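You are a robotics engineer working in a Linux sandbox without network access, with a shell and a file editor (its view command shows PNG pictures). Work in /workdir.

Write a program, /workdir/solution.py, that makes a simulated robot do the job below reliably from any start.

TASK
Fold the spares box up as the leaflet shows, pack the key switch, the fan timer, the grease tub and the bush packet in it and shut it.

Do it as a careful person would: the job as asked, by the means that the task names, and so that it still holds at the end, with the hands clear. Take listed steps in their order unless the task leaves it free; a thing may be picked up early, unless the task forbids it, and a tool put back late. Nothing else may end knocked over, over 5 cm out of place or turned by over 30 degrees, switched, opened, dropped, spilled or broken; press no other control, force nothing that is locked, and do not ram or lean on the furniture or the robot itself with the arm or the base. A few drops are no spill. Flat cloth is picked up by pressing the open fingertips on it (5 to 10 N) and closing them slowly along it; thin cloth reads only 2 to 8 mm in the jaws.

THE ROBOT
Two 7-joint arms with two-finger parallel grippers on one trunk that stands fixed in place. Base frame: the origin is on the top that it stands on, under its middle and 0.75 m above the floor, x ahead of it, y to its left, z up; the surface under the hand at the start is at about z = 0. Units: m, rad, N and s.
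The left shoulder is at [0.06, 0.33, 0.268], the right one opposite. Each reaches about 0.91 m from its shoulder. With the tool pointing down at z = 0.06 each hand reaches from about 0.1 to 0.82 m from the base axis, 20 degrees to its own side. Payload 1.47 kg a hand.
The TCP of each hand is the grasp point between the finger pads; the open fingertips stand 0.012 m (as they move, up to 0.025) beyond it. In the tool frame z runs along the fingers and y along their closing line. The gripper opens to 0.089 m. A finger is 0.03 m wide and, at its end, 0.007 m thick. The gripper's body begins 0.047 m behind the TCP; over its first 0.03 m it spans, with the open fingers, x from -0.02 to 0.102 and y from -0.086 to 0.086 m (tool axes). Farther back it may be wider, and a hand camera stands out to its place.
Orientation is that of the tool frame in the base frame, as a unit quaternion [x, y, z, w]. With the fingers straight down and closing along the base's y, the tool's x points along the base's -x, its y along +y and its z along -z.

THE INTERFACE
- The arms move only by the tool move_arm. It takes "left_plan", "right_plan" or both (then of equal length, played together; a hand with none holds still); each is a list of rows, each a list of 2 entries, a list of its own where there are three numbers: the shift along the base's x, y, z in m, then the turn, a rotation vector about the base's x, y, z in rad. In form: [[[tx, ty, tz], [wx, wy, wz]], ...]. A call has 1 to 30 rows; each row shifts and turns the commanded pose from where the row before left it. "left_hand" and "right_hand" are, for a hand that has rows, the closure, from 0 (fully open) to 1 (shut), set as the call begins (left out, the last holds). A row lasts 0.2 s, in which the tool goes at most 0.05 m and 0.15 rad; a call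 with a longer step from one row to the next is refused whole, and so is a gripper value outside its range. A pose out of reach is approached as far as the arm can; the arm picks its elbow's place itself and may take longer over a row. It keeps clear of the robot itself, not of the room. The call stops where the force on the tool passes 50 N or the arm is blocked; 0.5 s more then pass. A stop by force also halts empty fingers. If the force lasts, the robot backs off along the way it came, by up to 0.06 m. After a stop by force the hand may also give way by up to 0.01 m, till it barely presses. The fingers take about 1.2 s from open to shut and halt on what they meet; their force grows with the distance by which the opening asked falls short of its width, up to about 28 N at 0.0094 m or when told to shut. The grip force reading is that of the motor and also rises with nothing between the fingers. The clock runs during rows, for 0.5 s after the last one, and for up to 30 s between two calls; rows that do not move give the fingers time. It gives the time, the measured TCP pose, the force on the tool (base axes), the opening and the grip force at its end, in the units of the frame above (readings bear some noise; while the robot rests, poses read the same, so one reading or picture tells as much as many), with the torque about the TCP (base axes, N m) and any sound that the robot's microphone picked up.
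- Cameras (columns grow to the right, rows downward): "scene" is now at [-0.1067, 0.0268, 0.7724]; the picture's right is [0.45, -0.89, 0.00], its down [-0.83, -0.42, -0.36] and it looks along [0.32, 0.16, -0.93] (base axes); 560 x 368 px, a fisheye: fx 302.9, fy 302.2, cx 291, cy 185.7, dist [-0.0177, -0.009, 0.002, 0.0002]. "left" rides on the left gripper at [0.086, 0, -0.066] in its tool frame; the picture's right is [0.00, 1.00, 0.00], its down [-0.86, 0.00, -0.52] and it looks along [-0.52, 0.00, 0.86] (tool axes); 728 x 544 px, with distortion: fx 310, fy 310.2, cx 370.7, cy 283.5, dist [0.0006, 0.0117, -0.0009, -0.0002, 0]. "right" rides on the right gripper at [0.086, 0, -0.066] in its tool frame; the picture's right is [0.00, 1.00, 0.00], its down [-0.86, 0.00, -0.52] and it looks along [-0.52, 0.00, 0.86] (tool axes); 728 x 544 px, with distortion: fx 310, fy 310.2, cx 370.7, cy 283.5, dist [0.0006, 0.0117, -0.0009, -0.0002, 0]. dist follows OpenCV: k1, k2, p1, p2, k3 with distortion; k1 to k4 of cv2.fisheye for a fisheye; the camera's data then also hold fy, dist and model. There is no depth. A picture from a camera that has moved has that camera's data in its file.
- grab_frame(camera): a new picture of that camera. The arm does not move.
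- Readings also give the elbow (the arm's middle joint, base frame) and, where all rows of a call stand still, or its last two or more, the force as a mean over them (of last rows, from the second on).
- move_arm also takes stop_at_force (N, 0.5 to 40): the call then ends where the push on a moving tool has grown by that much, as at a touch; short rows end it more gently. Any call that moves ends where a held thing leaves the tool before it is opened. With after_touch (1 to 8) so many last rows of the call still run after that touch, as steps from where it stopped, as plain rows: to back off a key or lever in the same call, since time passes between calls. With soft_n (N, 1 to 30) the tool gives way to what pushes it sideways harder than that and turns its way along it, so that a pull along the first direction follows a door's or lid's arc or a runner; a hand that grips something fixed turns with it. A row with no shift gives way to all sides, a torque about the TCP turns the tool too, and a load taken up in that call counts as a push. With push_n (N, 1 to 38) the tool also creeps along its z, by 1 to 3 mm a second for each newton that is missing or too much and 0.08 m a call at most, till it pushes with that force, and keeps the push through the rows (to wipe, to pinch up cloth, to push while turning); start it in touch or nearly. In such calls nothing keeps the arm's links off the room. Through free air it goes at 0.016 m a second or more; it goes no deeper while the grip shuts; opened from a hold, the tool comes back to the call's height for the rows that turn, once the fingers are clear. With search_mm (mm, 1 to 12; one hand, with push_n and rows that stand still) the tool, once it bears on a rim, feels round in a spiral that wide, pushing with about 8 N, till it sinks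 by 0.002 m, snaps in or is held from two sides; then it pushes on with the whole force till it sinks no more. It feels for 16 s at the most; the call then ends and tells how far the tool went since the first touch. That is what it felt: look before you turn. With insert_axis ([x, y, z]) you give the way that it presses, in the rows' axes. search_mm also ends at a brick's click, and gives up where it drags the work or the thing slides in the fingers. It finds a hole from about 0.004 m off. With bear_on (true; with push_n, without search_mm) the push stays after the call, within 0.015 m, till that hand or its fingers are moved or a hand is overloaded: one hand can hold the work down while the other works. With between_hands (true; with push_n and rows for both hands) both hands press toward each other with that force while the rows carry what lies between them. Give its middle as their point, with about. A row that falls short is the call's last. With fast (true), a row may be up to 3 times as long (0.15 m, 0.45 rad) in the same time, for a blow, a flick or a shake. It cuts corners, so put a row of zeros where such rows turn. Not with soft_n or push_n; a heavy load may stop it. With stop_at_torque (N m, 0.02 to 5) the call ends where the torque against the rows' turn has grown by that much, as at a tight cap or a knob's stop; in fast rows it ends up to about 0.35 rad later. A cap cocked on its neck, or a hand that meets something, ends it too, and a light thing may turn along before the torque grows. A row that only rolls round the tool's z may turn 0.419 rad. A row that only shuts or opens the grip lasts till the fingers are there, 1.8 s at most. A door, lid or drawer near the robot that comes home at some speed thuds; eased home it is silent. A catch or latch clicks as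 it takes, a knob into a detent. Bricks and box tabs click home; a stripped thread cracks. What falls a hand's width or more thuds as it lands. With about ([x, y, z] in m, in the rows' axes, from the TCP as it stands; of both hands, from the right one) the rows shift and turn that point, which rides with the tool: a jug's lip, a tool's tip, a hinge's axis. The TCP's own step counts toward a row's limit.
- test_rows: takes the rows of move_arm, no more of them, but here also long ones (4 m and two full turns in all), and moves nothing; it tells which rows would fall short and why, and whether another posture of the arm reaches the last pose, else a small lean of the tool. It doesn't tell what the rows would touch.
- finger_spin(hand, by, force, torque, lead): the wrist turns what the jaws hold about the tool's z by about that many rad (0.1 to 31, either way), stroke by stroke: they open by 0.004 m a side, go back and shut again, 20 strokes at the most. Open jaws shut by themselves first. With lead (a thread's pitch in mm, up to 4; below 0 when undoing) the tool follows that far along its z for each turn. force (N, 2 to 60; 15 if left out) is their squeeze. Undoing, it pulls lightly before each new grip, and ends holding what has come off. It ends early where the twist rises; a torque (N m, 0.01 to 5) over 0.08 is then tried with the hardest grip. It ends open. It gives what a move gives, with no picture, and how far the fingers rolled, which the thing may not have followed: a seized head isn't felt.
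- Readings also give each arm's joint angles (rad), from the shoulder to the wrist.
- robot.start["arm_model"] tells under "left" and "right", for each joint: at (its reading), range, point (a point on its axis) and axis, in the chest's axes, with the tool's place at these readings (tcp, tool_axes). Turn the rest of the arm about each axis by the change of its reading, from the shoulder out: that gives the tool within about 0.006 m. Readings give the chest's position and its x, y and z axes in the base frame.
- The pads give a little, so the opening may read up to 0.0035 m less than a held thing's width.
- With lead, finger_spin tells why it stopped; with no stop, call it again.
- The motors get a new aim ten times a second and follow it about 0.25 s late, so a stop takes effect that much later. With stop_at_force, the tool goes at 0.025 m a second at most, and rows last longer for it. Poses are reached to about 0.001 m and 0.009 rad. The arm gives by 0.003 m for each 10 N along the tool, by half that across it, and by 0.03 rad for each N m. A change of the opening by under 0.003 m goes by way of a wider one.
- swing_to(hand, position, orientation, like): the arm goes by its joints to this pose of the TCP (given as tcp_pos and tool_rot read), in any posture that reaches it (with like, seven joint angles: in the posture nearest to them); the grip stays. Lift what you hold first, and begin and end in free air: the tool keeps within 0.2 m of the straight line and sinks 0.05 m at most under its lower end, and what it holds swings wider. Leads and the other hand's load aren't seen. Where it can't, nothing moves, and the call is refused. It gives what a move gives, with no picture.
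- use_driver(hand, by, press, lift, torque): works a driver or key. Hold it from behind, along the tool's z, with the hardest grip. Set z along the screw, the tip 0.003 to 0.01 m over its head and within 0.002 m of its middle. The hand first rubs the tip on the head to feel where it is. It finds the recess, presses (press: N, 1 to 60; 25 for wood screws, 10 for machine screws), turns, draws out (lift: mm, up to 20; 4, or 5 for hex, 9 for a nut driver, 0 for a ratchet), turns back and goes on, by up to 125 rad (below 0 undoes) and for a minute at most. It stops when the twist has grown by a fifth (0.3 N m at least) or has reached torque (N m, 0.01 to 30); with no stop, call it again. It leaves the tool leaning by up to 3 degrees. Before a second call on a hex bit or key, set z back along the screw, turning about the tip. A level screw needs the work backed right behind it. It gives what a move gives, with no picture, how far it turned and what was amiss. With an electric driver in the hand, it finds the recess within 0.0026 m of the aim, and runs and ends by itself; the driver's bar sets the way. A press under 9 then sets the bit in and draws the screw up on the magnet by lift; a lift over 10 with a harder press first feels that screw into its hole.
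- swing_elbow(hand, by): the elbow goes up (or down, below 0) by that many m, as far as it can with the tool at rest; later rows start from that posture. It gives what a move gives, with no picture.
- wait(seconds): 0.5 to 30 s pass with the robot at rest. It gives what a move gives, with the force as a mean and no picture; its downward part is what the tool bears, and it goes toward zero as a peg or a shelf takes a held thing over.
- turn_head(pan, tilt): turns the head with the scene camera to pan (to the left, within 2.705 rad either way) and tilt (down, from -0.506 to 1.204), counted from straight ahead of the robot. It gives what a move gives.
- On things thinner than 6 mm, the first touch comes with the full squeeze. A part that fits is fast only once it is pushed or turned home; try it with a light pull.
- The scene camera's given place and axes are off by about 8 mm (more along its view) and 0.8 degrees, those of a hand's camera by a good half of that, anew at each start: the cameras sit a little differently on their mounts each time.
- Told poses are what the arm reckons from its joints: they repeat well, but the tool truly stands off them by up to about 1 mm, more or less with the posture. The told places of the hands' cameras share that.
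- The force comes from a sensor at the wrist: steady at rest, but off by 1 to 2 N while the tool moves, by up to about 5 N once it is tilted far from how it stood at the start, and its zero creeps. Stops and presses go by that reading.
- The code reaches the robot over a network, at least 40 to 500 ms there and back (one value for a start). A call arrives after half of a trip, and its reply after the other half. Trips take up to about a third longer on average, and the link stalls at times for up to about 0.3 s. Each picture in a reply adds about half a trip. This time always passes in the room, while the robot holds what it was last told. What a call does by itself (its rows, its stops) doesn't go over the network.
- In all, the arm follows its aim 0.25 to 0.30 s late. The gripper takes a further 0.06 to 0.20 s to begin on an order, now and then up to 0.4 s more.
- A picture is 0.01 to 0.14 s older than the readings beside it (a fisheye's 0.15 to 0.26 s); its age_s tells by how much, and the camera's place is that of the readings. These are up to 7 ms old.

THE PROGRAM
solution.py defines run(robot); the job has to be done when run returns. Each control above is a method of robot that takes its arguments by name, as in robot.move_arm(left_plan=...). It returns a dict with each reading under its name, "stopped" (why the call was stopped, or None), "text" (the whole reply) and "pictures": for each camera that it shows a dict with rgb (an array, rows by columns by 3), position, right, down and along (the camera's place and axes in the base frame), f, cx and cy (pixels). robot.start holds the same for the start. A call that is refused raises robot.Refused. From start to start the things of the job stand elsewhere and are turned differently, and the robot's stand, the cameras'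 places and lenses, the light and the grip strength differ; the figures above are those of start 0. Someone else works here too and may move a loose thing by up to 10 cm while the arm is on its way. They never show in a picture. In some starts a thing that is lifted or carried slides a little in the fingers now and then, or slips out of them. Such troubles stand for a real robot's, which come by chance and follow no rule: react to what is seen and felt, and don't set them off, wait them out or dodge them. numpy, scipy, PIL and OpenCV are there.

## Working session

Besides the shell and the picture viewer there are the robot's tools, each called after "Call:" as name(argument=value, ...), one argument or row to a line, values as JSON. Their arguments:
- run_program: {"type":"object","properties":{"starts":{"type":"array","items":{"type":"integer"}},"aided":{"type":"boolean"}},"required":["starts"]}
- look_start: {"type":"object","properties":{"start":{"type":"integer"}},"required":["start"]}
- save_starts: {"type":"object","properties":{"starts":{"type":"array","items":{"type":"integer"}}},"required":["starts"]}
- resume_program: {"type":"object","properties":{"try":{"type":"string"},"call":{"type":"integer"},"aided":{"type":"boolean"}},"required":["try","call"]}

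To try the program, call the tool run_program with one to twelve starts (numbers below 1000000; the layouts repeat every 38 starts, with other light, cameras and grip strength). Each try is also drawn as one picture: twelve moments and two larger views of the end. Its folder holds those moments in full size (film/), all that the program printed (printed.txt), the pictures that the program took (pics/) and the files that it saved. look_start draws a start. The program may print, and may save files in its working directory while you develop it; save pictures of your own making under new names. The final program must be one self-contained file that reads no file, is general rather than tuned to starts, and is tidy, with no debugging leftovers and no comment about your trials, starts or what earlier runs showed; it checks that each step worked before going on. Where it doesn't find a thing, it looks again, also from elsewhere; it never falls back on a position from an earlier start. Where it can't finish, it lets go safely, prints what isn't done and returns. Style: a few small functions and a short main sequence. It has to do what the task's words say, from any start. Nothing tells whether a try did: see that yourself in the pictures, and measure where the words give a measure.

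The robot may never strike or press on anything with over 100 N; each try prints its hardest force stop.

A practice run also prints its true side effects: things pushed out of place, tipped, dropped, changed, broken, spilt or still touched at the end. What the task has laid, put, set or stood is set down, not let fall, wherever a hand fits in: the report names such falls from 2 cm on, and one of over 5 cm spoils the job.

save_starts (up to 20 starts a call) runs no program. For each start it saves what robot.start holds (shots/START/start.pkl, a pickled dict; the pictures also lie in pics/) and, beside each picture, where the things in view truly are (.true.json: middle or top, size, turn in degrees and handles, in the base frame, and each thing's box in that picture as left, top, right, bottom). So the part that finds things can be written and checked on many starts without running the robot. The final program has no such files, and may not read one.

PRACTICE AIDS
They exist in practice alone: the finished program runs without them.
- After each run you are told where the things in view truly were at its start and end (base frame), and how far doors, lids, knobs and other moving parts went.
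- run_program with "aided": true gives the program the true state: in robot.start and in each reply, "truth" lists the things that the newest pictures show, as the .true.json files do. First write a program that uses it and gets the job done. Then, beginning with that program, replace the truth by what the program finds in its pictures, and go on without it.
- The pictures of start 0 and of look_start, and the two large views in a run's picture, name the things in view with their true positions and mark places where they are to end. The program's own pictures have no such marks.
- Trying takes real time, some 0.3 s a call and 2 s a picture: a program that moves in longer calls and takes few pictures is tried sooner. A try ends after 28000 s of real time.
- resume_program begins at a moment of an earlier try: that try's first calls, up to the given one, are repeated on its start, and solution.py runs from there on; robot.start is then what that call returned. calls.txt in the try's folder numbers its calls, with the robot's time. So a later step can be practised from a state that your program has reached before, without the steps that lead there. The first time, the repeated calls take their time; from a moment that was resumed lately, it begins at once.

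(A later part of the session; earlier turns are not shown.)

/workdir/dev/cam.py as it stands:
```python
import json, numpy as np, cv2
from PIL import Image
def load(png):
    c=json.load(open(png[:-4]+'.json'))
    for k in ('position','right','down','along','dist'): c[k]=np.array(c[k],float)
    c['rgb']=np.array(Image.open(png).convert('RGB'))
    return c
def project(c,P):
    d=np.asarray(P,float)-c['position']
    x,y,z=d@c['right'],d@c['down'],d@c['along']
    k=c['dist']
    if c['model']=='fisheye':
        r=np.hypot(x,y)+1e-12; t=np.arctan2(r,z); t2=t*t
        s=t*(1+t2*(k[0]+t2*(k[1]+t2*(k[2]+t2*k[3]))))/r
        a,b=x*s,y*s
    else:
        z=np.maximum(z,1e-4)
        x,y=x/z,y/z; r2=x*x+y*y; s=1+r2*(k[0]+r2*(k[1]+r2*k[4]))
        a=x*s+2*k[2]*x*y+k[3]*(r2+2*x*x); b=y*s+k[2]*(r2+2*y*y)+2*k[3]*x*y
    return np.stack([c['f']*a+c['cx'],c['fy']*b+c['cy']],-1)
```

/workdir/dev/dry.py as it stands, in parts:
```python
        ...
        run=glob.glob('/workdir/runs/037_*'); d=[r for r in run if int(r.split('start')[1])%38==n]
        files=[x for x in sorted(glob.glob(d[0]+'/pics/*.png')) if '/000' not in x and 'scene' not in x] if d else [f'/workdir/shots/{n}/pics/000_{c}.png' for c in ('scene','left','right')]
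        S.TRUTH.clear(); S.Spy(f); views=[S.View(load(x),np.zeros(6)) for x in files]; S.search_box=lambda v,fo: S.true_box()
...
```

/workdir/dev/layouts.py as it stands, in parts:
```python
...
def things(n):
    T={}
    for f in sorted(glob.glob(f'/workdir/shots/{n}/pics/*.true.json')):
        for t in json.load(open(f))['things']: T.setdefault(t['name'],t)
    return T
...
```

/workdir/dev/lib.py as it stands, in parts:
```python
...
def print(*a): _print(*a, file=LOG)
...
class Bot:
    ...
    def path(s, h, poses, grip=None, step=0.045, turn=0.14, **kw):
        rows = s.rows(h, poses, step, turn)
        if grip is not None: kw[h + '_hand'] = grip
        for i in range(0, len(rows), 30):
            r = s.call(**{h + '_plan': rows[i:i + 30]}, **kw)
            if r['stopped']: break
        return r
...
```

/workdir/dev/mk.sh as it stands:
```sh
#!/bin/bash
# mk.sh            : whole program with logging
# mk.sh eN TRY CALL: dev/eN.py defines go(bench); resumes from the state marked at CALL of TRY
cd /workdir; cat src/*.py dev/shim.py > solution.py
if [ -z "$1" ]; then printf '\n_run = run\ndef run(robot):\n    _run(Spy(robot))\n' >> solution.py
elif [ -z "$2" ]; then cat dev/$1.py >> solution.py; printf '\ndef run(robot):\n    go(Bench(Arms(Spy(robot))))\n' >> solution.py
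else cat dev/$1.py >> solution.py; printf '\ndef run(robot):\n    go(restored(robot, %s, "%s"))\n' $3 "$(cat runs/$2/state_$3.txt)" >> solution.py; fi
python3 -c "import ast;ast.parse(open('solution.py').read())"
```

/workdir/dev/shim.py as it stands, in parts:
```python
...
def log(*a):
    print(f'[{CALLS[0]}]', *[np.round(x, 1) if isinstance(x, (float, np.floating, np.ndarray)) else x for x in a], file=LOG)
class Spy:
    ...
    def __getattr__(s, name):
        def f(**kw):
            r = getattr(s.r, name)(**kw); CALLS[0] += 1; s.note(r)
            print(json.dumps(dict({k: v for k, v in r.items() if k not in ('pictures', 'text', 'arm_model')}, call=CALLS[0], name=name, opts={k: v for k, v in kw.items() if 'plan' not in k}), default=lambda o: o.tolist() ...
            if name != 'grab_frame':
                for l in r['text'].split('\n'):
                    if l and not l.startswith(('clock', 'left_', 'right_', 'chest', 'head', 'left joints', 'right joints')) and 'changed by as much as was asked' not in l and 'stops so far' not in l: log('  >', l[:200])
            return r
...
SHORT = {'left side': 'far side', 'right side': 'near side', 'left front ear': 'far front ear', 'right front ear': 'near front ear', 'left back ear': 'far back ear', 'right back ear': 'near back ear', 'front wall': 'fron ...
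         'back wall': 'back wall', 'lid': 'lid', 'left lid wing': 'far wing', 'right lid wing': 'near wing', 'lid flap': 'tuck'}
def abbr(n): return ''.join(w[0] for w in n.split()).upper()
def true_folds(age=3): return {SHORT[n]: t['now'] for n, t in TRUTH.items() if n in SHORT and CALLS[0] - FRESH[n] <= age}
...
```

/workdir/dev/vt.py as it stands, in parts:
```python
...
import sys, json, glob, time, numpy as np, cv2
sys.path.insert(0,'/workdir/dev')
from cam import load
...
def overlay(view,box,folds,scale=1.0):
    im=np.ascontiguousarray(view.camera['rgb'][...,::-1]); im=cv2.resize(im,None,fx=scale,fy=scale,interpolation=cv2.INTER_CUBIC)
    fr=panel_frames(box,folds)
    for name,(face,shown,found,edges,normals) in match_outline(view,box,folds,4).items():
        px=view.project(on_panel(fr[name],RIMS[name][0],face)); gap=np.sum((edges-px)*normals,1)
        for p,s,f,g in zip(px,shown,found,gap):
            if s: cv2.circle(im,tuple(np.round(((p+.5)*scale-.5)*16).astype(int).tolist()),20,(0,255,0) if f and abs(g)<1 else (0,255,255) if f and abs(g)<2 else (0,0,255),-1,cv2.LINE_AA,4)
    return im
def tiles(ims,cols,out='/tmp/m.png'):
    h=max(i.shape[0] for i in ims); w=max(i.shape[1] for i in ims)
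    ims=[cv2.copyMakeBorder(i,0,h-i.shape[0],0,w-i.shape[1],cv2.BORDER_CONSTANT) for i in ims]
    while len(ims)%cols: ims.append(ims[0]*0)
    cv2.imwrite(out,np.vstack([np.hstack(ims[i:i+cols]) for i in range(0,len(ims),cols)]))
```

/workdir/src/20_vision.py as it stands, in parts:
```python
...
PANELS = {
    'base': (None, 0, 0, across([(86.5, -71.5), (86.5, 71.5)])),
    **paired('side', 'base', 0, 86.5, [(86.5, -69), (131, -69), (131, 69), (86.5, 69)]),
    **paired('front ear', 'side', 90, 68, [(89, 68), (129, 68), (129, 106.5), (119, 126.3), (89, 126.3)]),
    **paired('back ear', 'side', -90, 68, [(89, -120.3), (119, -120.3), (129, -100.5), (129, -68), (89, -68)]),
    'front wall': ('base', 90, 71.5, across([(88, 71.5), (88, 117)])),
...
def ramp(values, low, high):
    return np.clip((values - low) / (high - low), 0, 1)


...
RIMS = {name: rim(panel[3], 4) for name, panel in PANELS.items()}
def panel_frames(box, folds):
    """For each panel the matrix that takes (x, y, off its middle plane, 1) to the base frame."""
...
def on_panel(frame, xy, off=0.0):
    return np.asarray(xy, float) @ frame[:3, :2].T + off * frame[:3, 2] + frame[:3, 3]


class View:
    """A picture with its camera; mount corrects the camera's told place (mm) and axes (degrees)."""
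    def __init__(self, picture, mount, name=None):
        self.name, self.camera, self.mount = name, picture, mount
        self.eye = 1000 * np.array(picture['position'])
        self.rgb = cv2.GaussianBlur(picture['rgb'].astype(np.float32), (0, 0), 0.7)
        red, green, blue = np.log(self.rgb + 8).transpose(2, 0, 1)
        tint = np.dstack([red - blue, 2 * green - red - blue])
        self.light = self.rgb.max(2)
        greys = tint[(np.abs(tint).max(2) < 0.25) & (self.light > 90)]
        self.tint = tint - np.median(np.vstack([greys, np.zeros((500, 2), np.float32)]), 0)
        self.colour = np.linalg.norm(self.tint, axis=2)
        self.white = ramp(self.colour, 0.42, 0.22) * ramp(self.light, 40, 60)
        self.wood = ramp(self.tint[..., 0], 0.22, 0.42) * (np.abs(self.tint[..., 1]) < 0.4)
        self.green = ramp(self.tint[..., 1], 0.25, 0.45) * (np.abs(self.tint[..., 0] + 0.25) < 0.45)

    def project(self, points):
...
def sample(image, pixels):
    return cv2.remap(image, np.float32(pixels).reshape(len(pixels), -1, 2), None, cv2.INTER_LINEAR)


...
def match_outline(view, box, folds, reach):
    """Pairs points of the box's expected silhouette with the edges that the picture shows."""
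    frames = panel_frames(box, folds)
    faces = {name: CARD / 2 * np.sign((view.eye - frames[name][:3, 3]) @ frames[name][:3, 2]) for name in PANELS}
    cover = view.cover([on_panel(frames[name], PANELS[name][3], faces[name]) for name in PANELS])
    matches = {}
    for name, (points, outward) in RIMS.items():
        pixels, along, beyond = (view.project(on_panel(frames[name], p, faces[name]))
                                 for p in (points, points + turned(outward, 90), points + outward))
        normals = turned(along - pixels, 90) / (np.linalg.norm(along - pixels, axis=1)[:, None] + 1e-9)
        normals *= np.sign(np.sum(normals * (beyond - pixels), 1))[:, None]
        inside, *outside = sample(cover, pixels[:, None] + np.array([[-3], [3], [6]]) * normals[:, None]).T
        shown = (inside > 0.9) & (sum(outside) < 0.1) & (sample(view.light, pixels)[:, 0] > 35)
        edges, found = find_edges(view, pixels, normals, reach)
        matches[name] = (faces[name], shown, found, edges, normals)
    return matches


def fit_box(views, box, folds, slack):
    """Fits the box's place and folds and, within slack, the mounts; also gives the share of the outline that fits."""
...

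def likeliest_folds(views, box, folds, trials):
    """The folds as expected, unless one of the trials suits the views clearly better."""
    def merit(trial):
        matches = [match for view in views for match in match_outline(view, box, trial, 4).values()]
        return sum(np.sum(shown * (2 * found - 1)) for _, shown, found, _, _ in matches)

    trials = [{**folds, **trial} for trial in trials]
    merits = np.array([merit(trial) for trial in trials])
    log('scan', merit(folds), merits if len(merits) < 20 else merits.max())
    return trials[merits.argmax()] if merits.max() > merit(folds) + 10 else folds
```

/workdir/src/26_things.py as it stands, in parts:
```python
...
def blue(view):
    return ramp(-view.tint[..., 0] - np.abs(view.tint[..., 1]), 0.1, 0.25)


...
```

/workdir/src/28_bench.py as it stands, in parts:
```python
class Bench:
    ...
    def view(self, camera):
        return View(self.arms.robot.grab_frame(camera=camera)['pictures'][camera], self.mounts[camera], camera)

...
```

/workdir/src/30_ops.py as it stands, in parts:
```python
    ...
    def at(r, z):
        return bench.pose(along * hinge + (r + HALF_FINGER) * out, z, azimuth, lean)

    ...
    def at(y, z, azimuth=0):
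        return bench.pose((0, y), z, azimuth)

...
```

```bash
cd /workdir; for s in 22 29 31 37; do grep -B1 -m1 "== far side" runs/042_start$s/log.txt | cut -c1-80; done; grep -h "carry" runs/042_start{15,37,2}/log.txt
```

```text
[105]   fit q=99 [ 260.9 -154.2   -0.8] err [-1.1 -0.2  0.2]
[105] == far side t=189
[134]   fit q=84 [ 243.  -192.7   -9.8] err [0.  0.3 0.2]
[134] == far side t=273
[84]   fit q=99 [298.6 -55.4   1.2] err [-0.4 -0.4  0.2]
[84] == far side t=150
[117]   fit q=99 [301.5 185.2   1.6] err [ 0.5  0.2 -0.4]
[117] == far side t=225
[228] carry [ 315. -100.    0.] 8.0
[262] carry [ 350. -100.    0.] 8.0
[301] carry [350. 195.   0.] 8.0
[216] carry [305. -70.   0.] 11.3
[250] carry [350. -50.   0.] 8.4
```

```bash
cd /workdir; sed -i 's/, 20)/, -20)/g' dev/e14.py; grep -c "\-20" dev/e14.py; bash dev/mk.sh e14 042_start37 117
```

```text
2
```

Call:
resume_program(
  try="042_start37",
  call=117,
  aided=true,
)

```text
start 37: the program ran to its end; ended at 449 s after 189 calls; force stops 0; side effects: spares box back is still touched; picture: runs/043_start37/film.png
truly, at the start (base frame, m): spares box middle [0.174, 0.121, 0.002], turned -30.0 degrees; key switch middle [0.153, 0.602, 0.022], turned -47.0 degrees; spares box inside top [0.175, 0.122, 0.003], turned -30.0 degrees; fan timer middle [0.208, 0.674, 0.024], turned -47.0 degrees; grease tub middle [0.277, 0.608, 0.022], turned -47.0 degrees; bush packet middle [0.222, 0.534, 0.019], turned 43.0 degrees; box leaflet middle [0.581, 0.243, 0.133], turned -81.0 degrees; spares box right back ear middle [0.315, 0.149, 0.002], turned to 0.0 degrees (shut 90.0, open 0.0); spares box right side middle [0.269, 0.067, 0.002], turned to 0.0 degrees (shut 90.0, open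 0.0); spares box right lid wing middle [0.352, 0.234, 0.002], turned to 0.0 degrees (shut 90.0, open 0.0); spares box right front ear middle [0.221, -0.017, 0.002], turned to -0.0 degrees (shut 90.0, open 0.0); spares box back wall middle [0.221, 0.203, 0.002], turned to -0.0 degrees (shut 90.0, open 0.0); spares tray middle [0.213, 0.611, 0.007], turned -47.0 degrees; spares box lid middle [0.265, 0.28, 0.002], turned to 0.0 degrees (shut 90.0, open 0.0); rim cap middle [0.442, 0.07, 0.645], turned -90.0 degrees; blue work shorts middle [0.39, -0.255, 0.029], its own corners (two of the hem, then the upper outer ends) [[0.356, -0.301, 0.002], [0.452, -0.29, 0.001], [0.458, -0.296, 0.035], [0.391, -0.342, 0.001]], the middle of its top edge [0.479, -0.244, 0.055], 24% lying open
truly, at the end (base frame, m): spares box middle [0.298, 0.18, 0.002], turned -174.0 degrees; key switch middle [0.153, 0.602, 0.022], turned -47.0 degrees; spares box inside top [0.298, 0.178, 0.003], turned -174.0 degrees; fan timer middle [0.208, 0.674, 0.024], turned -47.0 degrees; grease tub middle [0.277, 0.608, 0.022], turned -47.0 degrees; bush packet middle [0.222, 0.534, 0.019], turned 43.0 degrees; spares box back wall middle [0.308, 0.086, 0.001], turned to -0.1 degrees (shut 90.0, open 0.0); spares box right lid wing middle [0.218, -0.015, 0.003], turned to 0.7 degrees (shut 90.0, open 0.0); spares box left back ear middle [0.416, 0.098, 0.002], turned to 0.2 degrees (shut 90.0, open 0.0); spares box right back ear middle [0.199, 0.076, 0.002], turned to 0.1 degrees (shut 90.0, open 0.0); spares box lid middle [0.317, -0.002, 0.003], turned to 1.6 degrees (shut 90.0, open 0.0); spares box left lid wing middle [0.415, 0.005, 0.003], turned to 0.1 degrees (shut 90.0, open 0.0); spares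 box left side middle [0.407, 0.191, 0.002], turned to 0.1 degrees (shut 90.0, open 0.0); spares box lid flap middle [0.325, -0.086, 0.005], turned to -0.0 degrees (shut 90.0, open 0.0); spares box right side middle [0.19, 0.169, 0.002], turned to 0.0 degrees (shut 90.0, open 0.0); spares box front wall middle [0.289, 0.274, 0.002], turned to -0.0 degrees (shut 90.0, open 0.0)
truly, parts that move: spares box right back ear turns from 90 (shut) to 0 (open) degrees: 0 at the start, 0 to 0.1 on the way, 0.1 at the end; spares box right side turns from 90 (shut) to 0 (open) degrees: 0 at the start, 0 to 0 on the way, 0 at the end; spares box right lid wing turns from 90 (shut) to 0 (open) degrees: 0 at the start, -0.2 to 7.8 on the way, 0.7 at the end; spares box right front ear turns from 90 (shut) to 0 (open) degrees: -0 at the start, -0 to 0.1 on the way, 0.1 at the end; spares box back wall turns from 90 (shut) to 0 (open) degrees: -0 at the start, -0.2 to -0 on the way, -0.1 at the end; spares box lid turns from 90 (shut) to 0 (open) degrees: 0 at the start, 0 to 5.1 on the way, 1.6 at the end; spares box front wall turns from 90 (shut) to 0 (open) degrees: -0 at the start, -0.1 to -0 on the way, -0 at the end; spares box wall top turns from 90 (shut) to 0 (open) degrees: -0 at the start, -0.1 to -0 on the way, -0 at the end
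```

```bash
cd /workdir; grep -v "as much as\|touch" runs/043*/log.txt | cut -c1-260
```

```text
[117] lean needed [0. 0.]
[123] pressed [-2.1  2.4 30.3] [340.4  66.9   5.1  71.7  14.2   3.5]
[124] bear [-4.1  3.1 35.4] [340.4  66.8   5.   71.7  14.2   3.3]
[139] trial (0, -20) 10 0.3 table 1.7 r -0.0 z 0.2 aim -6.5 -0.5 [-9.  -0.8  2.7] (9,-1.6,r-2.0,z9.2) (9,-1.5,r-2.1,z9.2) (9,-1.6,r-2.2,z9.2) (9,-1.5,r-2.3,z9.2) (9,-1.3,r-2.3,z9.2) 7.8
[141]   rest 0.1 [301. 185.   2.]
[156] trial (0, -20) 10 -2 table 1.8 r -1.8 z -0.0 aim -9.0 -2.8 [-9.6 -2.3  9.1] (10,-1.4,r-3.0,z6.1) (10,-1.3,r-3.1,z6.2) (10,-1.2,r-3.2,z6.2) (10,-1.2,r-3.3,z6.2) (10,-1.1,r-3.4,z6.2) 6.9
[158]   rest 0.4 [301. 184.   3.]
[173] trial (0, -20) 6 -2 table 1.8 r -2.5 z -0.1 aim -6.3 -2.6 [-4.2 -0.5  7.9] (5,-2.0,r-3.8,z7.6) (5,-1.7,r-3.9,z7.6) (5,-1.8,r-3.9,z7.6) (5,-1.5,r-4.0,z7.7) (5,-1.4,r-4.0,z7.7) 6.4
[175]   rest 0.5 [301. 184.   3.]
[190] trial (0, -20) 14 -2 table 1.9 r -4.1 z 0.1 aim -13.6 -2.3 [-12.7  -0.8   6.2] (12,-1.1,r-6.1,z4.5) (11,-1.0,r-6.2,z4.5) (11,-0.9,r-6.3,z4.6) (11,-0.8,r-6.4,z4.6) (11,-0.7,r-6.4,z4.6) 6.7
[192]   rest 0.5 [301. 183.   4.]
[207] trial (6, -20) 10 -2 table 3.2 r -5.5 z -0.1 aim -11.7 -2.4 [-8.2  0.3  8.3] (9,-1.4,r-6.4,z5.0) (8,-1.4,r-6.5,z5.0) (8,-1.1,r-6.6,z5.0) (8,-1.0,r-6.6,z5.0) (8,-1.0,r-6.6,z5.1) 7.7
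[209]   rest 0.3 [300. 182.   4.]
[224] trial (0, 0) 10 0.3 table 0.3 r -6.8 z 0.3 aim -12.2 -0.4 [-8.7 -0.6  3.8] (8,-1.8,r-8.1,z6.6) (8,-1.4,r-8.2,z6.7) (8,-1.2,r-8.3,z6.8) (8,-1.3,r-8.3,z6.8) (8,-1.2,r-8.4,z6.8) 7.0
[226]   rest 0.3 [300. 182.   5.]
[241] trial (0, 0) 10 -2 table 0.3 r -8.0 z 0.1 aim -12.5 -2.5 [-6.8  0.3  5.8] (8,-1.4,r-9.3,z4.6) (8,-1.2,r-9.4,z4.6) (8,-1.0,r-9.5,z4.7) (8,-0.9,r-9.5,z4.7) (7,-1.0,r-9.6,z4.7) 5.2
[243]   rest 0.8 [299. 181.   5.]
[253] trial (0, 0) 6 -2 table 0.3 r -5.0 z -0.1 aim -6.4 -2.0 [-2.1  0.2  5.5] (-0,0.0,r-7.8,z8.9) 0.8
[255]   rest 0.8 [299. 181.   5.]
[270] trial (0, 0) 14 -2 table 0.4 r -10.4 z 0.2 aim -16.8 -2.4 [-11.3   0.5   6.4] (9,-0.8,r-11.6,z3.8) (9,-0.5,r-11.7,z3.8) (9,-0.6,r-11.8,z3.8) (9,-0.5,r-11.9,z3.8) (9,-0.4,r-11.9,z3.8) 4.6
[272]   rest 0.9 [299. 180.   6.]
[287] trial (6, 0) 10 -2 table 1.9 r -10.4 z -0.1 aim -13.1 -2.5 [-5.2 -0.6  9.1] (4,-1.6,r-11.6,z4.4) (4,-1.4,r-11.7,z4.5) (4,-1.5,r-11.7,z4.6) (4,-1.2,r-11.7,z4.6) (4,-1.2,r-11.7,z4.6) 4.7
[289]   rest 0.9 [298. 180.   6.]
[304] trial (-3, 0) 10 -2 table 1.1 r -11.5 z -0.3 aim -13.7 -2.4 [-4.2 -0.4  6.4] (5,-1.6,r-12.7,z4.6) (5,-1.4,r-12.8,z4.7) (5,-1.3,r-12.8,z4.7) (5,-1.1,r-12.8,z4.7) (5,-1.2,r-12.8,z4.7) 5.6
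[306]   rest 0.7 [298. 180.   6.]
```

```bash
cd /workdir; cat dev/layouts.py | head -20; python3 - <<'E'
import sys; sys.path.insert(0,'dev')
from layouts import things
for n in range(38):
    T=things(n); o=[]
    for k,t in T.items():
        if k.startswith('spares box ') or k in('key switch','fan timer','grease tub','bush packet','rim cap'): continue
        o.append(f"{k.split()[-1][:5]}({t['centre'][0]*100:.0f},{t['centre'][1]*100:.0f},{t.get('yaw',0):.0f})")
    print(n,*sorted(o))
print({k:v for k,v in T.get('box leaflet',{}).items()})
E
```

```text
import json, glob, numpy as np, cv2
def things(n):
    T={}
    for f in sorted(glob.glob(f'/workdir/shots/{n}/pics/*.true.json')):
        for t in json.load(open(f))['things']: T.setdefault(t['name'],t)
    return T
HALF=[(0,-167),(30,-167),(32,-170),(61,-170),(63,-167),(81,-167),(84,-117),(88,-117),(89,-127),(119,-127),(129,-107),(131,-69),(131,69),(129,100),(119,120.5),(89,120.5),(84,122),(105,128),(118,150),(118,227),(82,241),(76,248),(65,284.5),(0,284.5)]
OUT=np.array(HALF+[(-u,v) for u,v in HALF[::-1]])/1000
def rot(a): a=np.radians(a); return np.array([[np.cos(a),-np.sin(a)],[np.sin(a),np.cos(a)]])
if __name__=='__main__':
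    S=230; tiles=[]
    for n in range(38):
        T=things(n); im=np.full((int(.8*S),int(1.5*S),3),255,np.uint8)
        P=lambda p: np.round(np.stack([(0.8-np.asarray(p)[...,1])*S,(0.68-np.asarray(p)[...,0])*S],-1)).astype(np.int32)
        def rect(t,c):
            s=np.array(t['size'][:2])/2; q=np.array([[1,1],[1,-1],[-1,-1],[-1,1]])*s@rot(t['yaw']).T+t['centre'][:2]
            cv2.polylines(im,[P(q)],True,c,1)
        if n in (0,2): print({k:(t.get('centre'),t.get('size'),t.get('yaw')) for k,t in T.items() if 'spares box' not in k})
        for k,t in T.items():
            if k=='spares box': cv2.fillPoly(im,[P(OUT@rot(t['yaw']).T+t['centre'][:2])],(200,200,200)); rect(t,(0,0,0))
0 box(21,-18,167) leafl(59,-16,-86) tray(22,19,-175)
1 box(20,15,160) leafl(58,24,-90) nut(52,12,-90) tray(21,57,-81) vane(44,14,0)
2 box(27,-20,178) tray(29,17,-137) vane(44,-5,0)
3 box(22,-11,142) leafl(58,-15,-88) tray(28,30,168) vane(44,-2,0)
4 box(21,16,138) leafl(57,17,-99) tray(24,60,-153) vane(44,14,0)
5 box(23,-15,97) leafl(60,-4,-85) vane(44,-9,0)
6 box(26,-28,127) leafl(59,-28,-95) tray(21,12,70)
7 box(19,-14,-100) leafl(61,-4,-92) tray(29,28,-163) tray(56,-2,-90)
8 box(22,-20,161) leafl(60,-23,-86) tray(28,21,-82)
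9 box(20,-9,-55) leafl(60,12,-92) tray(28,33,70) vane(44,1,0)
10 box(17,-14,-145) leafl(61,-13,-87) tray(32,19,-56) vane(44,12,0)
11 box(17,-7,-118) leafl(58,3,-92) tray(31,31,-47) tray(56,8,-90) vane(44,8,0)
12 box(14,-18,-164) leafl(60,-10,-91) tray(26,19,151) vane(44,-9,0)
13 box(21,22,-176) leafl(58,10,-82) short(39,-26,0) tray(25,58,129) vane(44,21,0)
14 box(14,13,-104) leafl(59,14,-97) tray(34,50,178)
15 box(14,-17,-103) leafl(62,-22,-93) nut(52,-28,-90) tray(21,10,83) vane(44,-26,0)
16 box(22,-28,-83) leafl(61,-19,-86) tray(27,16,157)
17 box(19,16,-110) leafl(61,21,-89) tray(20,61,-86)
18 box(23,-29,111) leafl(58,-17,-97) tray(27,15,18)
19 box(25,-16,103) leafl(59,-13,-79)
20 box(21,15,-175) leafl(60,25,-94) short(39,-26,0) tray(21,56,-3)
21 box(22,11,-132) leafl(58,19,-82) nut(52,12,-90)
22 box(23,-14,114) leafl(54,-8,-88) tray(20,16,94) tray(51,-7,-90) vane(39,-7,0)
23 box(19,-16,-62) leafl(59,-0,-83) tray(56,-2,-90) vane(44,5,0)
24 box(21,-16,121) leafl(60,-17,-85) vane(44,-12,0)
25 box(22,13,-38) tray(19,58,-109) vane(44,14,0)
26 box(18,-10,-61) leafl(60,-4,-90) tray(56,-2,-90) vane(44,-2,0)
27 box(5,-16,-85) leafl(54,-15,-85) tray(25,16,8) tray(51,-7,-90)
28 box(12,16,-175) leafl(59,20,-93) short(39,-26,0) tray(22,59,-175)
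29 box(13,-16,-88) leafl(54,-15,-102) tray(26,14,165)
30 box(28,-21,164) leafl(57,-27,-101) tray(31,12,-91) vane(44,-19,0)
31 box(16,-10,-119) leafl(61,-2,-90) tray(25,26,-178) vane(44,5,0)
32 box(19,-16,-108) leafl(60,-30,-96) tray(26,15,73) vane(44,-12,0)
33 box(23,-16,149) leafl(58,-21,-89) tray(23,16,13) tray(56,-7,-90) vane(44,-14,0)
34 box(19,-11,-78) leafl(60,-24,-99) vane(44,-5,0)
35 box(23,-15,148) leafl(59,2,-96) tray(27,19,-23)
36 box(15,-16,-102) colla(52,4,-90) vane(44,2,0)
37 box(17,12,-30) leafl(58,24,-81) short(39,-26,0) tray(21,61,-47)
{'name': 'box leaflet', 'centre': [0.581, 0.243, 0.133], 'size': [0.42, 0.193, 0.265], 'yaw': -81.0, 'tilt': 0, 'foot_top_z': [0.0, 0.265], 'box': [-28, 400, 248, 580]}
```

```bash
cd /workdir; sed -n '/== near side/,/== bush/p' runs/042_start29/log.txt | cut -c1-200 | head -14; grep -n "pole" dev/kin.py | cut -c1-260; python3 - <<'E'
import json
for l in open('runs/042_start29/raw.txt'):
    r=json.loads(l)
    if 160<=r['call']<=168 and 'right_tcp_pos' in r: print(r['call'],r['name'],r['right_tcp_pos'],r['right_tool_rot'],r['right_joint angles'])
E
```

```text
[160] == near side t=320
[161]   > right hand out of reach, approached as far as the arm can: row 14 (row 14: the arm would meet the robot's body; short by 0.032 m and 0.017 rad)
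[162]   > right hand out of reach, approached as far as the arm can: row 3 (row 3: the arm would meet the robot's body; short by 0.041 m and 0.017 rad)
[163]   > right hand out of reach, approached as far as the arm can: row 3 (row 3: the arm would meet the robot's body; short by 0.041 m and 0.017 rad)
[163] NOT DONE a hand did not get to its place
[163] == bush packet t=328
52:                pole=1e3 * min(gap(l, POLE), gap(r, POLE)), j4L=np.degrees(3.159 - lk['j4']), j4R=np.degrees(3.159 - rk['j4']), j7L=175 - lk['j7'], j7R=175 - rk['j7'])
161 move_arm [0.2118, -0.3378, 0.2433] [0.174, 0.985, -0.002, -0.002] [1.395, -1.752, -0.529, 2.716, -0.613, 2.115, -1.641]
162 move_arm [0.2118, -0.338, 0.2434] [0.16, 0.987, -0.001, -0.002] [1.403, -1.756, -0.529, 2.714, -0.614, 2.122, -1.662]
163 move_arm [0.2118, -0.3381, 0.2433] [0.155, 0.988, -0.002, -0.002] [1.407, -1.758, -0.529, 2.714, -0.614, 2.124, -1.669]
164 move_arm [0.215, -0.4823, 0.248] [-0.649, 0.761, 0.001, -0.002] [-0.175, -1.061, -0.412, 2.688, -0.361, 1.485, 1.377]
165 move_arm [0.215, -0.4824, 0.2493] [-0.65, 0.76, 0.001, -0.002] [-0.173, -1.061, -0.412, 2.684, -0.361, 1.489, 1.375]
166 swing_to [0.2149, -0.4824, 0.2492] [-0.65, 0.76, 0.001, -0.002] [-0.173, -1.061, -0.412, 2.684, -0.361, 1.489, 1.375]
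167 swing_to [0.2147, -0.4821, 0.2486] [-0.65, 0.76, -0.002, 0.001] [-0.801, -0.963, 0.016, 2.709, 0.014, 1.393, 0.934]
```

View /workdir/runs/042_start29/film.png

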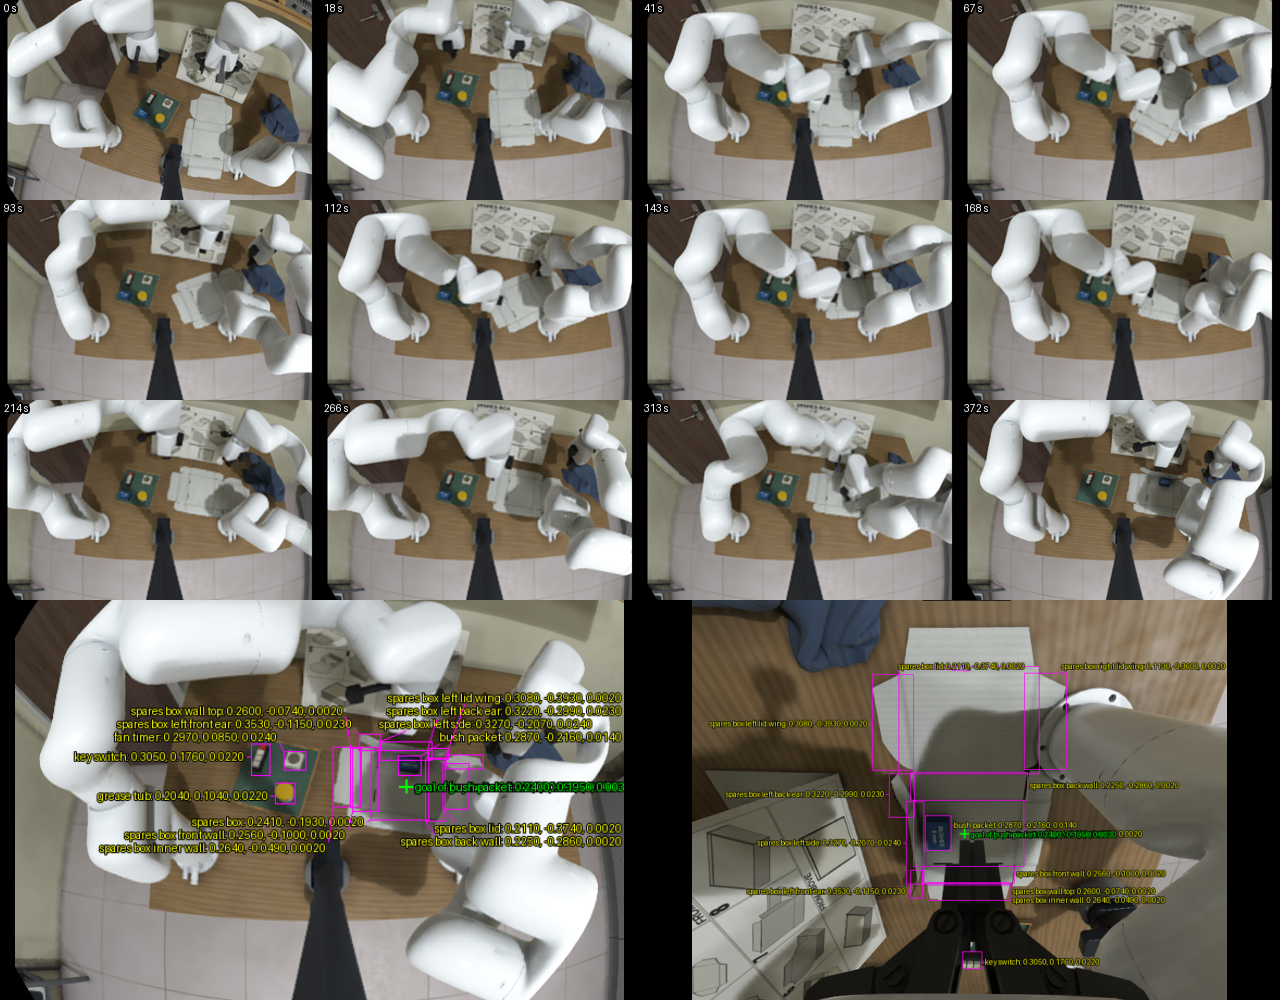

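```bash
cd /workdir; python3 - <<'E'
import re
p='src/20_vision.py'; s=open(p).read()
s=s.replace("""        self.colour = np.linalg.norm(self.tint, axis=2)
""","""        self.colour = np.linalg.norm(self.tint, axis=2)
        self.lines = ramp(self.light / (cv2.morphologyEx(self.light, cv2.MORPH_CLOSE, np.ones((9, 9))) + 1), 0.92, 0.6)
""")
s=s.replace("""        shown = (inside > 0.9) & (sum(outside) < 0.1) & (sample(view.light, pixels)[:, 0] > 35)
""","""        looks_white = faces[name] > 0 or frames[name][2, 2] < -0.5
        shown = (inside > 0.9) & (sum(outside) < 0.1) & (sample(view.light, pixels)[:, 0] > 35) & looks_white
""")
s=s.replace('''def likeliest_folds(''','''def ear_angle(views, box, folds, name):
    """The angle at which the views show the dark cut edge along the top of an ear."""
    edge = np.array([point for point, outward in zip(*RIMS[name]) if outward[0] * np.sign(point[0]) > 0.5])

    def merit(angle):
        points = on_panel(panel_frames(box, {**folds, name: angle})[name], edge)
        return sum(sample(view.lines, view.project(points))[:, 0] @ (np.abs(edge[:, 1]) - 68) for view in views)

    return max(range(-30, 116, 2), key=merit)


def likeliest_folds(''')
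open(p,'w').write(s)
E
cat > dev/t_fit.py <<'E'
"""replays the looks of runs: fit error and ear angles against the truth"""
import sys; sys.path.insert(0,'/workdir/dev')
from vt import *
import pickle,zlib,base64,os
exec(open('/workdir/dev/shim.py').read().split('SHORT = ')[1].split('def abbr')[0].join(['SHORT = ','']))
def looks(run):
    raw=[json.loads(l) for l in open(run+'/raw.txt')]; grabs=[r for r in raw if r['name']=='grab_frame']
    pics=[f for f in sorted(glob.glob(run+'/pics/*.png'))][-len(grabs):]; T={}; at={}
    for r,f in zip(grabs,pics): at[r['call']]=f
    for r in raw:
        for t in r.get('truth') or []: T[t['name'].replace('spares box ','')]=t
        f=f"{run}/state_{r['call']}.txt"
        if os.path.exists(f) and r['call'] in at and r['call']-1 in at:
            st=pickle.loads(zlib.decompress(base64.b64decode(open(f).read()))); t=T['spares box']
            vs=[View(load(at[c]),st['mounts'][n],n) for c in (r['call']-1,r['call']) for n in [at[c][:-4].split('_')[-1]]]
            yield r['call'],vs,st,np.array([t['centre'][0]*1e3,t['centre'][1]*1e3,t['yaw']%360-180]),{SHORT[k]:v['now'] for k,v in T.items() if k in SHORT}
if __name__=='__main__':
  for run in sys.argv[1:]:
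    out=[]
    for call,vs,st,box,tf in looks('/workdir/runs/'+run):
        folds={k:tf.get(k,v) for k,v in st['folds'].items()}
        b,f,q=fit_box(vs,box+[3,-4,1],folds,1); e=b-box
        ears=[f"{ear_angle(vs,b,f,n)}/{tf[n]:.0f}" for n in PANELS if 'ear ' in n+' '[:1] and n.endswith(' ear') and n in f and not f.get('front wall') and tf[n]>0]
        out.append(f"{call}:q{100*q:.0f}({e[0]:.1f},{e[1]:.1f},{e[2]:.1f})"+','.join(ears))
    print(run,*out)
E
time python3 dev/t_fit.py 042_start2 042_start37 042_start22 042_start31 042_start15
```

```text
042_start2 71:q98(-0.9,-0.6,-0.7) 96:q98(-1.0,-0.9,-0.0) 121:q97(-0.5,-0.9,0.1) 131:q97(-1.2,-1.0,-0.8)80/81 141:q95(-1.0,-0.7,0.1)62/62,80/80 151:q95(-0.8,-0.8,0.0)82/82,62/62,80/80 161:q95(-0.4,-0.2,-0.2)82/82,80/81,44/62,80/80 172:q95(-0.8,-1.1,-0.2)82/82,84/85,62/62,80/80 216:q91(-1.1,0.2,-0.1) 250:q95(-1.0,0.5,0.1) 284:q92(-0.8,-0.2,-0.2) 309:q83(-0.1,-7.7,-0.5) 329:q88(0.0,0.2,-0.7) 348:q78(-0.7,-6.4,0.1) 369:q85(-0.1,0.7,0.1) 390:q84(-0.3,1.3,0.2) 410:q82(0.0,0.4,0.1) 430:q83(0.4,1.0,0.0)
042_start37 117:q99(0.5,0.2,-0.4) 142:q99(1.1,-0.9,-0.3) 167:q99(1.3,0.1,-0.0)8/0,16/0 192:q99(0.9,0.3,-0.5) 202:q98(1.2,-0.6,0.2)80/80 212:q98(0.8,-0.1,-0.6)82/82,80/80 222:q97(1.0,-0.4,-0.5)82/82,82/82,80/80 232:q97(1.8,0.2,-0.0)80/82,80/81,82/82,80/80 276:q95(1.2,0.1,0.1) 301:q95(0.8,0.4,-0.2) 335:q95(0.5,0.2,-0.7) 360:q93(1.5,0.6,-0.6) 385:q84(0.7,-2.7,-0.4) 406:q81(0.9,-2.1,0.3) 425:q87(0.4,0.9,-0.1) 447:q82(-0.2,0.7,0.2) 469:q82(1.1,0.9,0.2) 491:q76(1.0,0.4,0.3) 521:q71(0.0,-6.5,0.3) 551:q74(0.2,-7.0,0.2) 579:q83(1.1,0.9,0.2) 609:q73(0.7,-7.3,0.2) 639:q73(0.5,-7.1,0.1) 667:q84(0.9,0.4,0.3)
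042_start22 105:q99(-1.1,-0.2,0.2) 130:q98(-1.3,0.2,-0.2) 155:q95(-0.3,-0.1,0.4) 165:q96(-1.1,0.1,-0.1)82/82 175:q94(-1.0,0.1,0.2)68/68,82/82 185:q94(-0.5,-0.2,0.0)76/76,68/68,80/81 195:q92(-1.3,0.3,0.4)76/75,80/79,66/67,80/81 262:q96(-1.4,1.7,-0.3) 299:q96(-1.0,1.6,0.3) 337:q96(-1.0,2.1,-0.3) 374:q95(-0.8,1.1,-0.0)
042_start31 84:q99(-0.4,-0.4,0.2) 109:q98(-1.0,-0.4,-0.1) 134:q96(-1.3,-0.5,0.4) 144:q97(-0.8,-0.7,-0.3)80/80 154:q96(-0.6,-0.3,-0.2)76/76,78/79 164:q92(-1.0,0.0,-0.3)74/75,76/75,78/79 174:q94(-0.5,-0.5,-0.3)74/74,80/79,74/75,78/79 184:q95(-0.9,-0.8,-0.2)74/74,84/85,74/75,78/79 196:q95(-0.7,-0.3,-0.1)74/74,86/86,74/75,78/79 241:q93(-1.0,-0.4,-0.1) 279:q97(-1.1,-0.4,-0.1) 317:q93(-0.9,-0.5,0.4) 355:q94(-0.7,-0.5,0.4) 373:q93(-0.6,-0.5,0.4) 390:q93(-0.8,-0.3,0.4) 408:q92(-0.6,-0.3,0.4) 428:q92(-0.8,-0.5,0.4) 446:q93(-0.7,-0.5,0.4) 461:q91(-0.8,-0.6,0.4)
042_start15 93:q99(-0.0,0.2,0.2) 118:q99(-0.1,0.4,-0.0) 143:q97(0.2,-0.2,0.2) 153:q97(0.2,-0.0,0.2)78/78 163:q96(-0.5,-0.3,-0.2)82/83,78/78 173:q96(-0.2,0.3,-0.1)74/75,82/83,78/78 184:q96(0.3,0.1,-0.4)74/75,82/81,82/83,78/78 228:q92(-0.8,0.4,-0.2) 262:q91(-0.3,0.2,0.4) 296:q93(-0.5,0.6,0.0) 321:q91(-0.4,0.1,0.3) 347:q94(-0.1,-0.6,-0.3) 372:q92(-0.6,0.4,0.1) 397:q94(0.1,-0.2,0.3) 426:q96(0.2,-0.8,0.3) 453:q95(0.6,-0.4,0.3) 482:q94(-0.1,-0.1,0.4) 510:q94(0.1,-0.9,0.3) 537:q95(0.2,-0.4,0.4) 566:q96(0.2,-0.2,0.4)
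real	1m9.006s
user	1m6.704s
sys	0m0.414s
```

```bash
cd /workdir; cat > /tmp/a.py <<'E'
import sys; sys.path.insert(0,'/workdir/dev')
from t_fit import *
ims=[]
for run,c in (('042_start2',309),('042_start37',521)):
  for call,vs,st,box,tf in looks('/workdir/runs/'+run):
    if call==c:
        folds={k:tf.get(k,v) for k,v in st['folds'].items()}
        b,f,q=fit_box(vs,box+[3,-4,1],folds,1); print(b-box,{k:(round(f[k]),round(folds[k])) for k in f},[v.mount-st['mounts'][v.name] for v in vs])
        ims+=[overlay(v,b,f,1.2)[70:560,240:680] for v in vs]
tiles(ims,4)
E
python3 /tmp/a.py
```

```text
[-0.1 -7.7 -0.5] {'far front ear': (90, 90), 'far back ear': (62, 62), 'far side': (90, 90), 'near front ear': (90, 90), 'near back ear': (80, 80), 'near side': (89, 90), 'wall top': (88, 88), 'inner wall': (91, 91), 'front wall': (86, 89), 'far wing': (91, 91), 'tuck': (90, 83), 'near wing': (87, 89)} [array([-0.9,  1.7,  0.6, -0.1, -0.1,  0. ]), array([-0.9,  1.7,  0.7, -0.1, -0.1, -0. ])]
[ 0.  -6.5  0.3] {'far front ear': (90, 90), 'far back ear': (83, 83), 'far side': (88, 90), 'near front ear': (90, 90), 'near back ear': (82, 82), 'near side': (90, 90), 'wall top': (93, 93), 'inner wall': (86, 86), 'front wall': (87, 89), 'far wing': (89, 91), 'tuck': (67, 68), 'near wing': (87, 91), 'lid': (38, 40), 'back wall': (22, 18)} [array([ 0.1,  0.8,  0.5, -0. ,  0. , -0. ]), array([ 0.1,  1.2, -0.2, -0.1,  0. ,  0. ])]
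```

View /tmp/m.png

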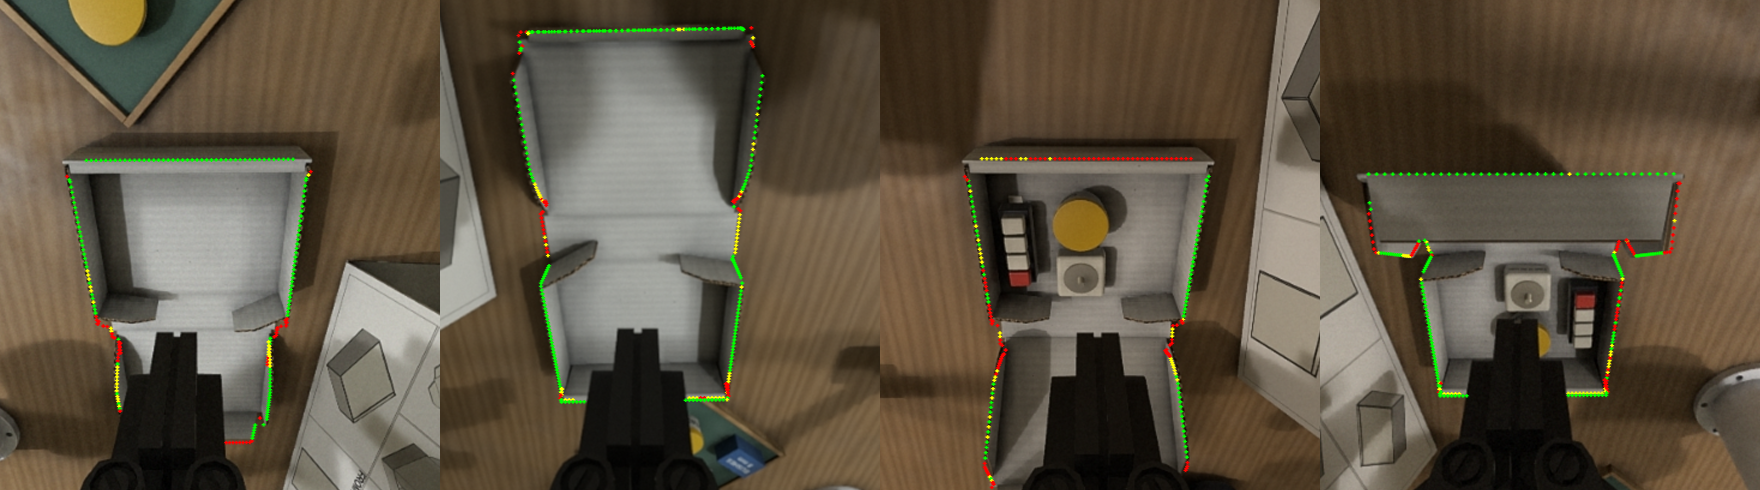

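```bash
cd /workdir; python3 - <<'E'
p='src/20_vision.py'; s=open(p).read()
s=s.replace("""    cover = view.cover([on_panel(frames[name], PANELS[name][3], faces[name]) for name in PANELS])
    matches = {}
""","""    outlines = {name: on_panel(frames[name], PANELS[name][3], faces[name]) for name in PANELS}
    tinted = [name for name in PANELS if faces[name] < 0 and frames[name][2, 2] > -0.3]
    cover, matches = view.cover(outlines.values()) + view.cover(map(outlines.get, tinted)), {}
""")
s=s.replace("""        looks_white = faces[name] > 0 or frames[name][2, 2] < -0.5
        shown = (inside > 0.9) & (sum(outside) < 0.1) & (sample(view.light, pixels)[:, 0] > 35) & looks_white
""","""        shown = (np.abs(inside - 1) < 0.1) & (sum(outside) < 0.1) & (sample(view.light, pixels)[:, 0] > 35)
""")
s=s.replace('''"""Pairs points of the box's expected silhouette with the edges that the picture shows."""''','''"""Pairs the box's expected silhouette with the picture's edges, but not on faces that the table tints."""''')
open(p,'w').write(s)
E
sed -i 's/if not f.get/if 0 and not f.get/; s/and not f.get(.front wall.) and tf\[n\]>0/and 0/' dev/t_fit.py; sed -i 's/        folds={k:tf.get(k,v) for k,v in st\[.folds.\].items()}/        if not st["folds"].get("front wall"): continue\n&/' dev/t_fit.py; python3 dev/t_fit.py 042_start2 042_start37 042_start15
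```

```text
042_start2 216:q94(-1.2,0.1,-0.0) 250:q96(-1.0,0.1,0.1) 284:q96(-0.7,-0.2,-0.2) 309:q92(0.2,-0.6,-0.5) 329:q93(0.0,0.7,-0.7) 348:q89(-0.2,1.1,0.2) 369:q89(-0.4,1.4,0.1) 390:q89(-0.8,1.7,0.2) 410:q89(-0.5,1.4,0.2) 430:q88(0.1,2.0,0.1)
042_start37 276:q96(1.0,-0.3,0.1) 301:q97(0.6,-0.3,-0.2) 335:q95(0.2,-0.6,-0.6) 360:q96(1.2,0.1,-0.5) 385:q92(1.4,-0.4,-0.4) 406:q85(0.8,-1.8,0.3) 425:q87(0.1,1.4,-0.1) 447:q85(0.2,1.7,0.2) 469:q84(1.3,1.1,0.2) 491:q82(1.2,1.2,0.2) 521:q84(0.5,1.6,0.2) 551:q84(1.1,1.1,0.2) 579:q82(1.0,1.3,0.2) 609:q85(0.9,0.5,0.3) 639:q83(0.5,1.3,0.2) 667:q84(0.4,1.1,0.3)
042_start15 228:q95(-0.6,0.2,-0.2) 262:q96(-0.3,-0.4,0.4) 296:q97(-0.7,0.3,0.0) 321:q96(-0.1,-0.1,0.2) 347:q96(-0.2,-0.6,-0.3) 372:q96(-0.4,0.0,-0.0) 397:q96(0.1,-0.6,0.3) 426:q96(0.3,-0.8,0.3) 453:q96(0.2,-0.6,0.3) 482:q97(0.0,-0.6,0.3) 510:q96(0.2,-0.8,0.3) 537:q96(0.2,-0.7,0.3) 566:q95(0.3,-0.7,0.3)
```

```bash
cd /workdir; cat > /tmp/a.py <<'E'
import sys; sys.path.insert(0,'/workdir/dev')
from vt import *
ims=[]
for run in ('042_start15','042_start37','042_start31'):
    raw=[json.loads(l) for l in open(f'runs/{run}/raw.txt')]; grabs=[r for r in raw if r['name']=='grab_frame']
    pics=sorted(glob.glob(f'runs/{run}/pics/*.png'))[-len(grabs):]; at={r['call']:f for r,f in zip(grabs,pics)}
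    L=open(f'runs/{run}/log.txt').read().split('== bush packet')[1].split('\n')
    print(run,[l for l in L if 'still' in l or 'thing' in l][:4])
    c=[int(l[1:].split(']')[0]) for l in L if 'still' in l or 'thing' in l][2]
    v=View(load(at[c]),np.zeros(6)); ims+=[np.ascontiguousarray(v.camera['rgb'][120:450,200:540,::-1]),np.dstack([np.uint8(255*blue(v))]*3)[120:450,200:540]]
tiles(ims,6)
E
python3 /tmp/a.py
```

```text
042_start15 ['[400]   thing [264. 164.   0.] 51.8', '[403]   thing [264. 160. 175.] 67.9', '[405]   still 57.6', '[408]   thing [264. 160. 175.] 67.0']
042_start37 ['[495]   thing [224. 540.  45.] 42.1', '[498]   thing [224. 536.  45.] 76.7', '[500]   still 64.5', '[503]   thing [224. 536.  45.] 75.9']
042_start31 ['[358]   thing [184. 296. 175.] 44.8', '[361]   thing [184. 308.  95.] 56.4', '[364]   thing [180. 308.  90.] 68.2', '[366]   still 93.5']
```

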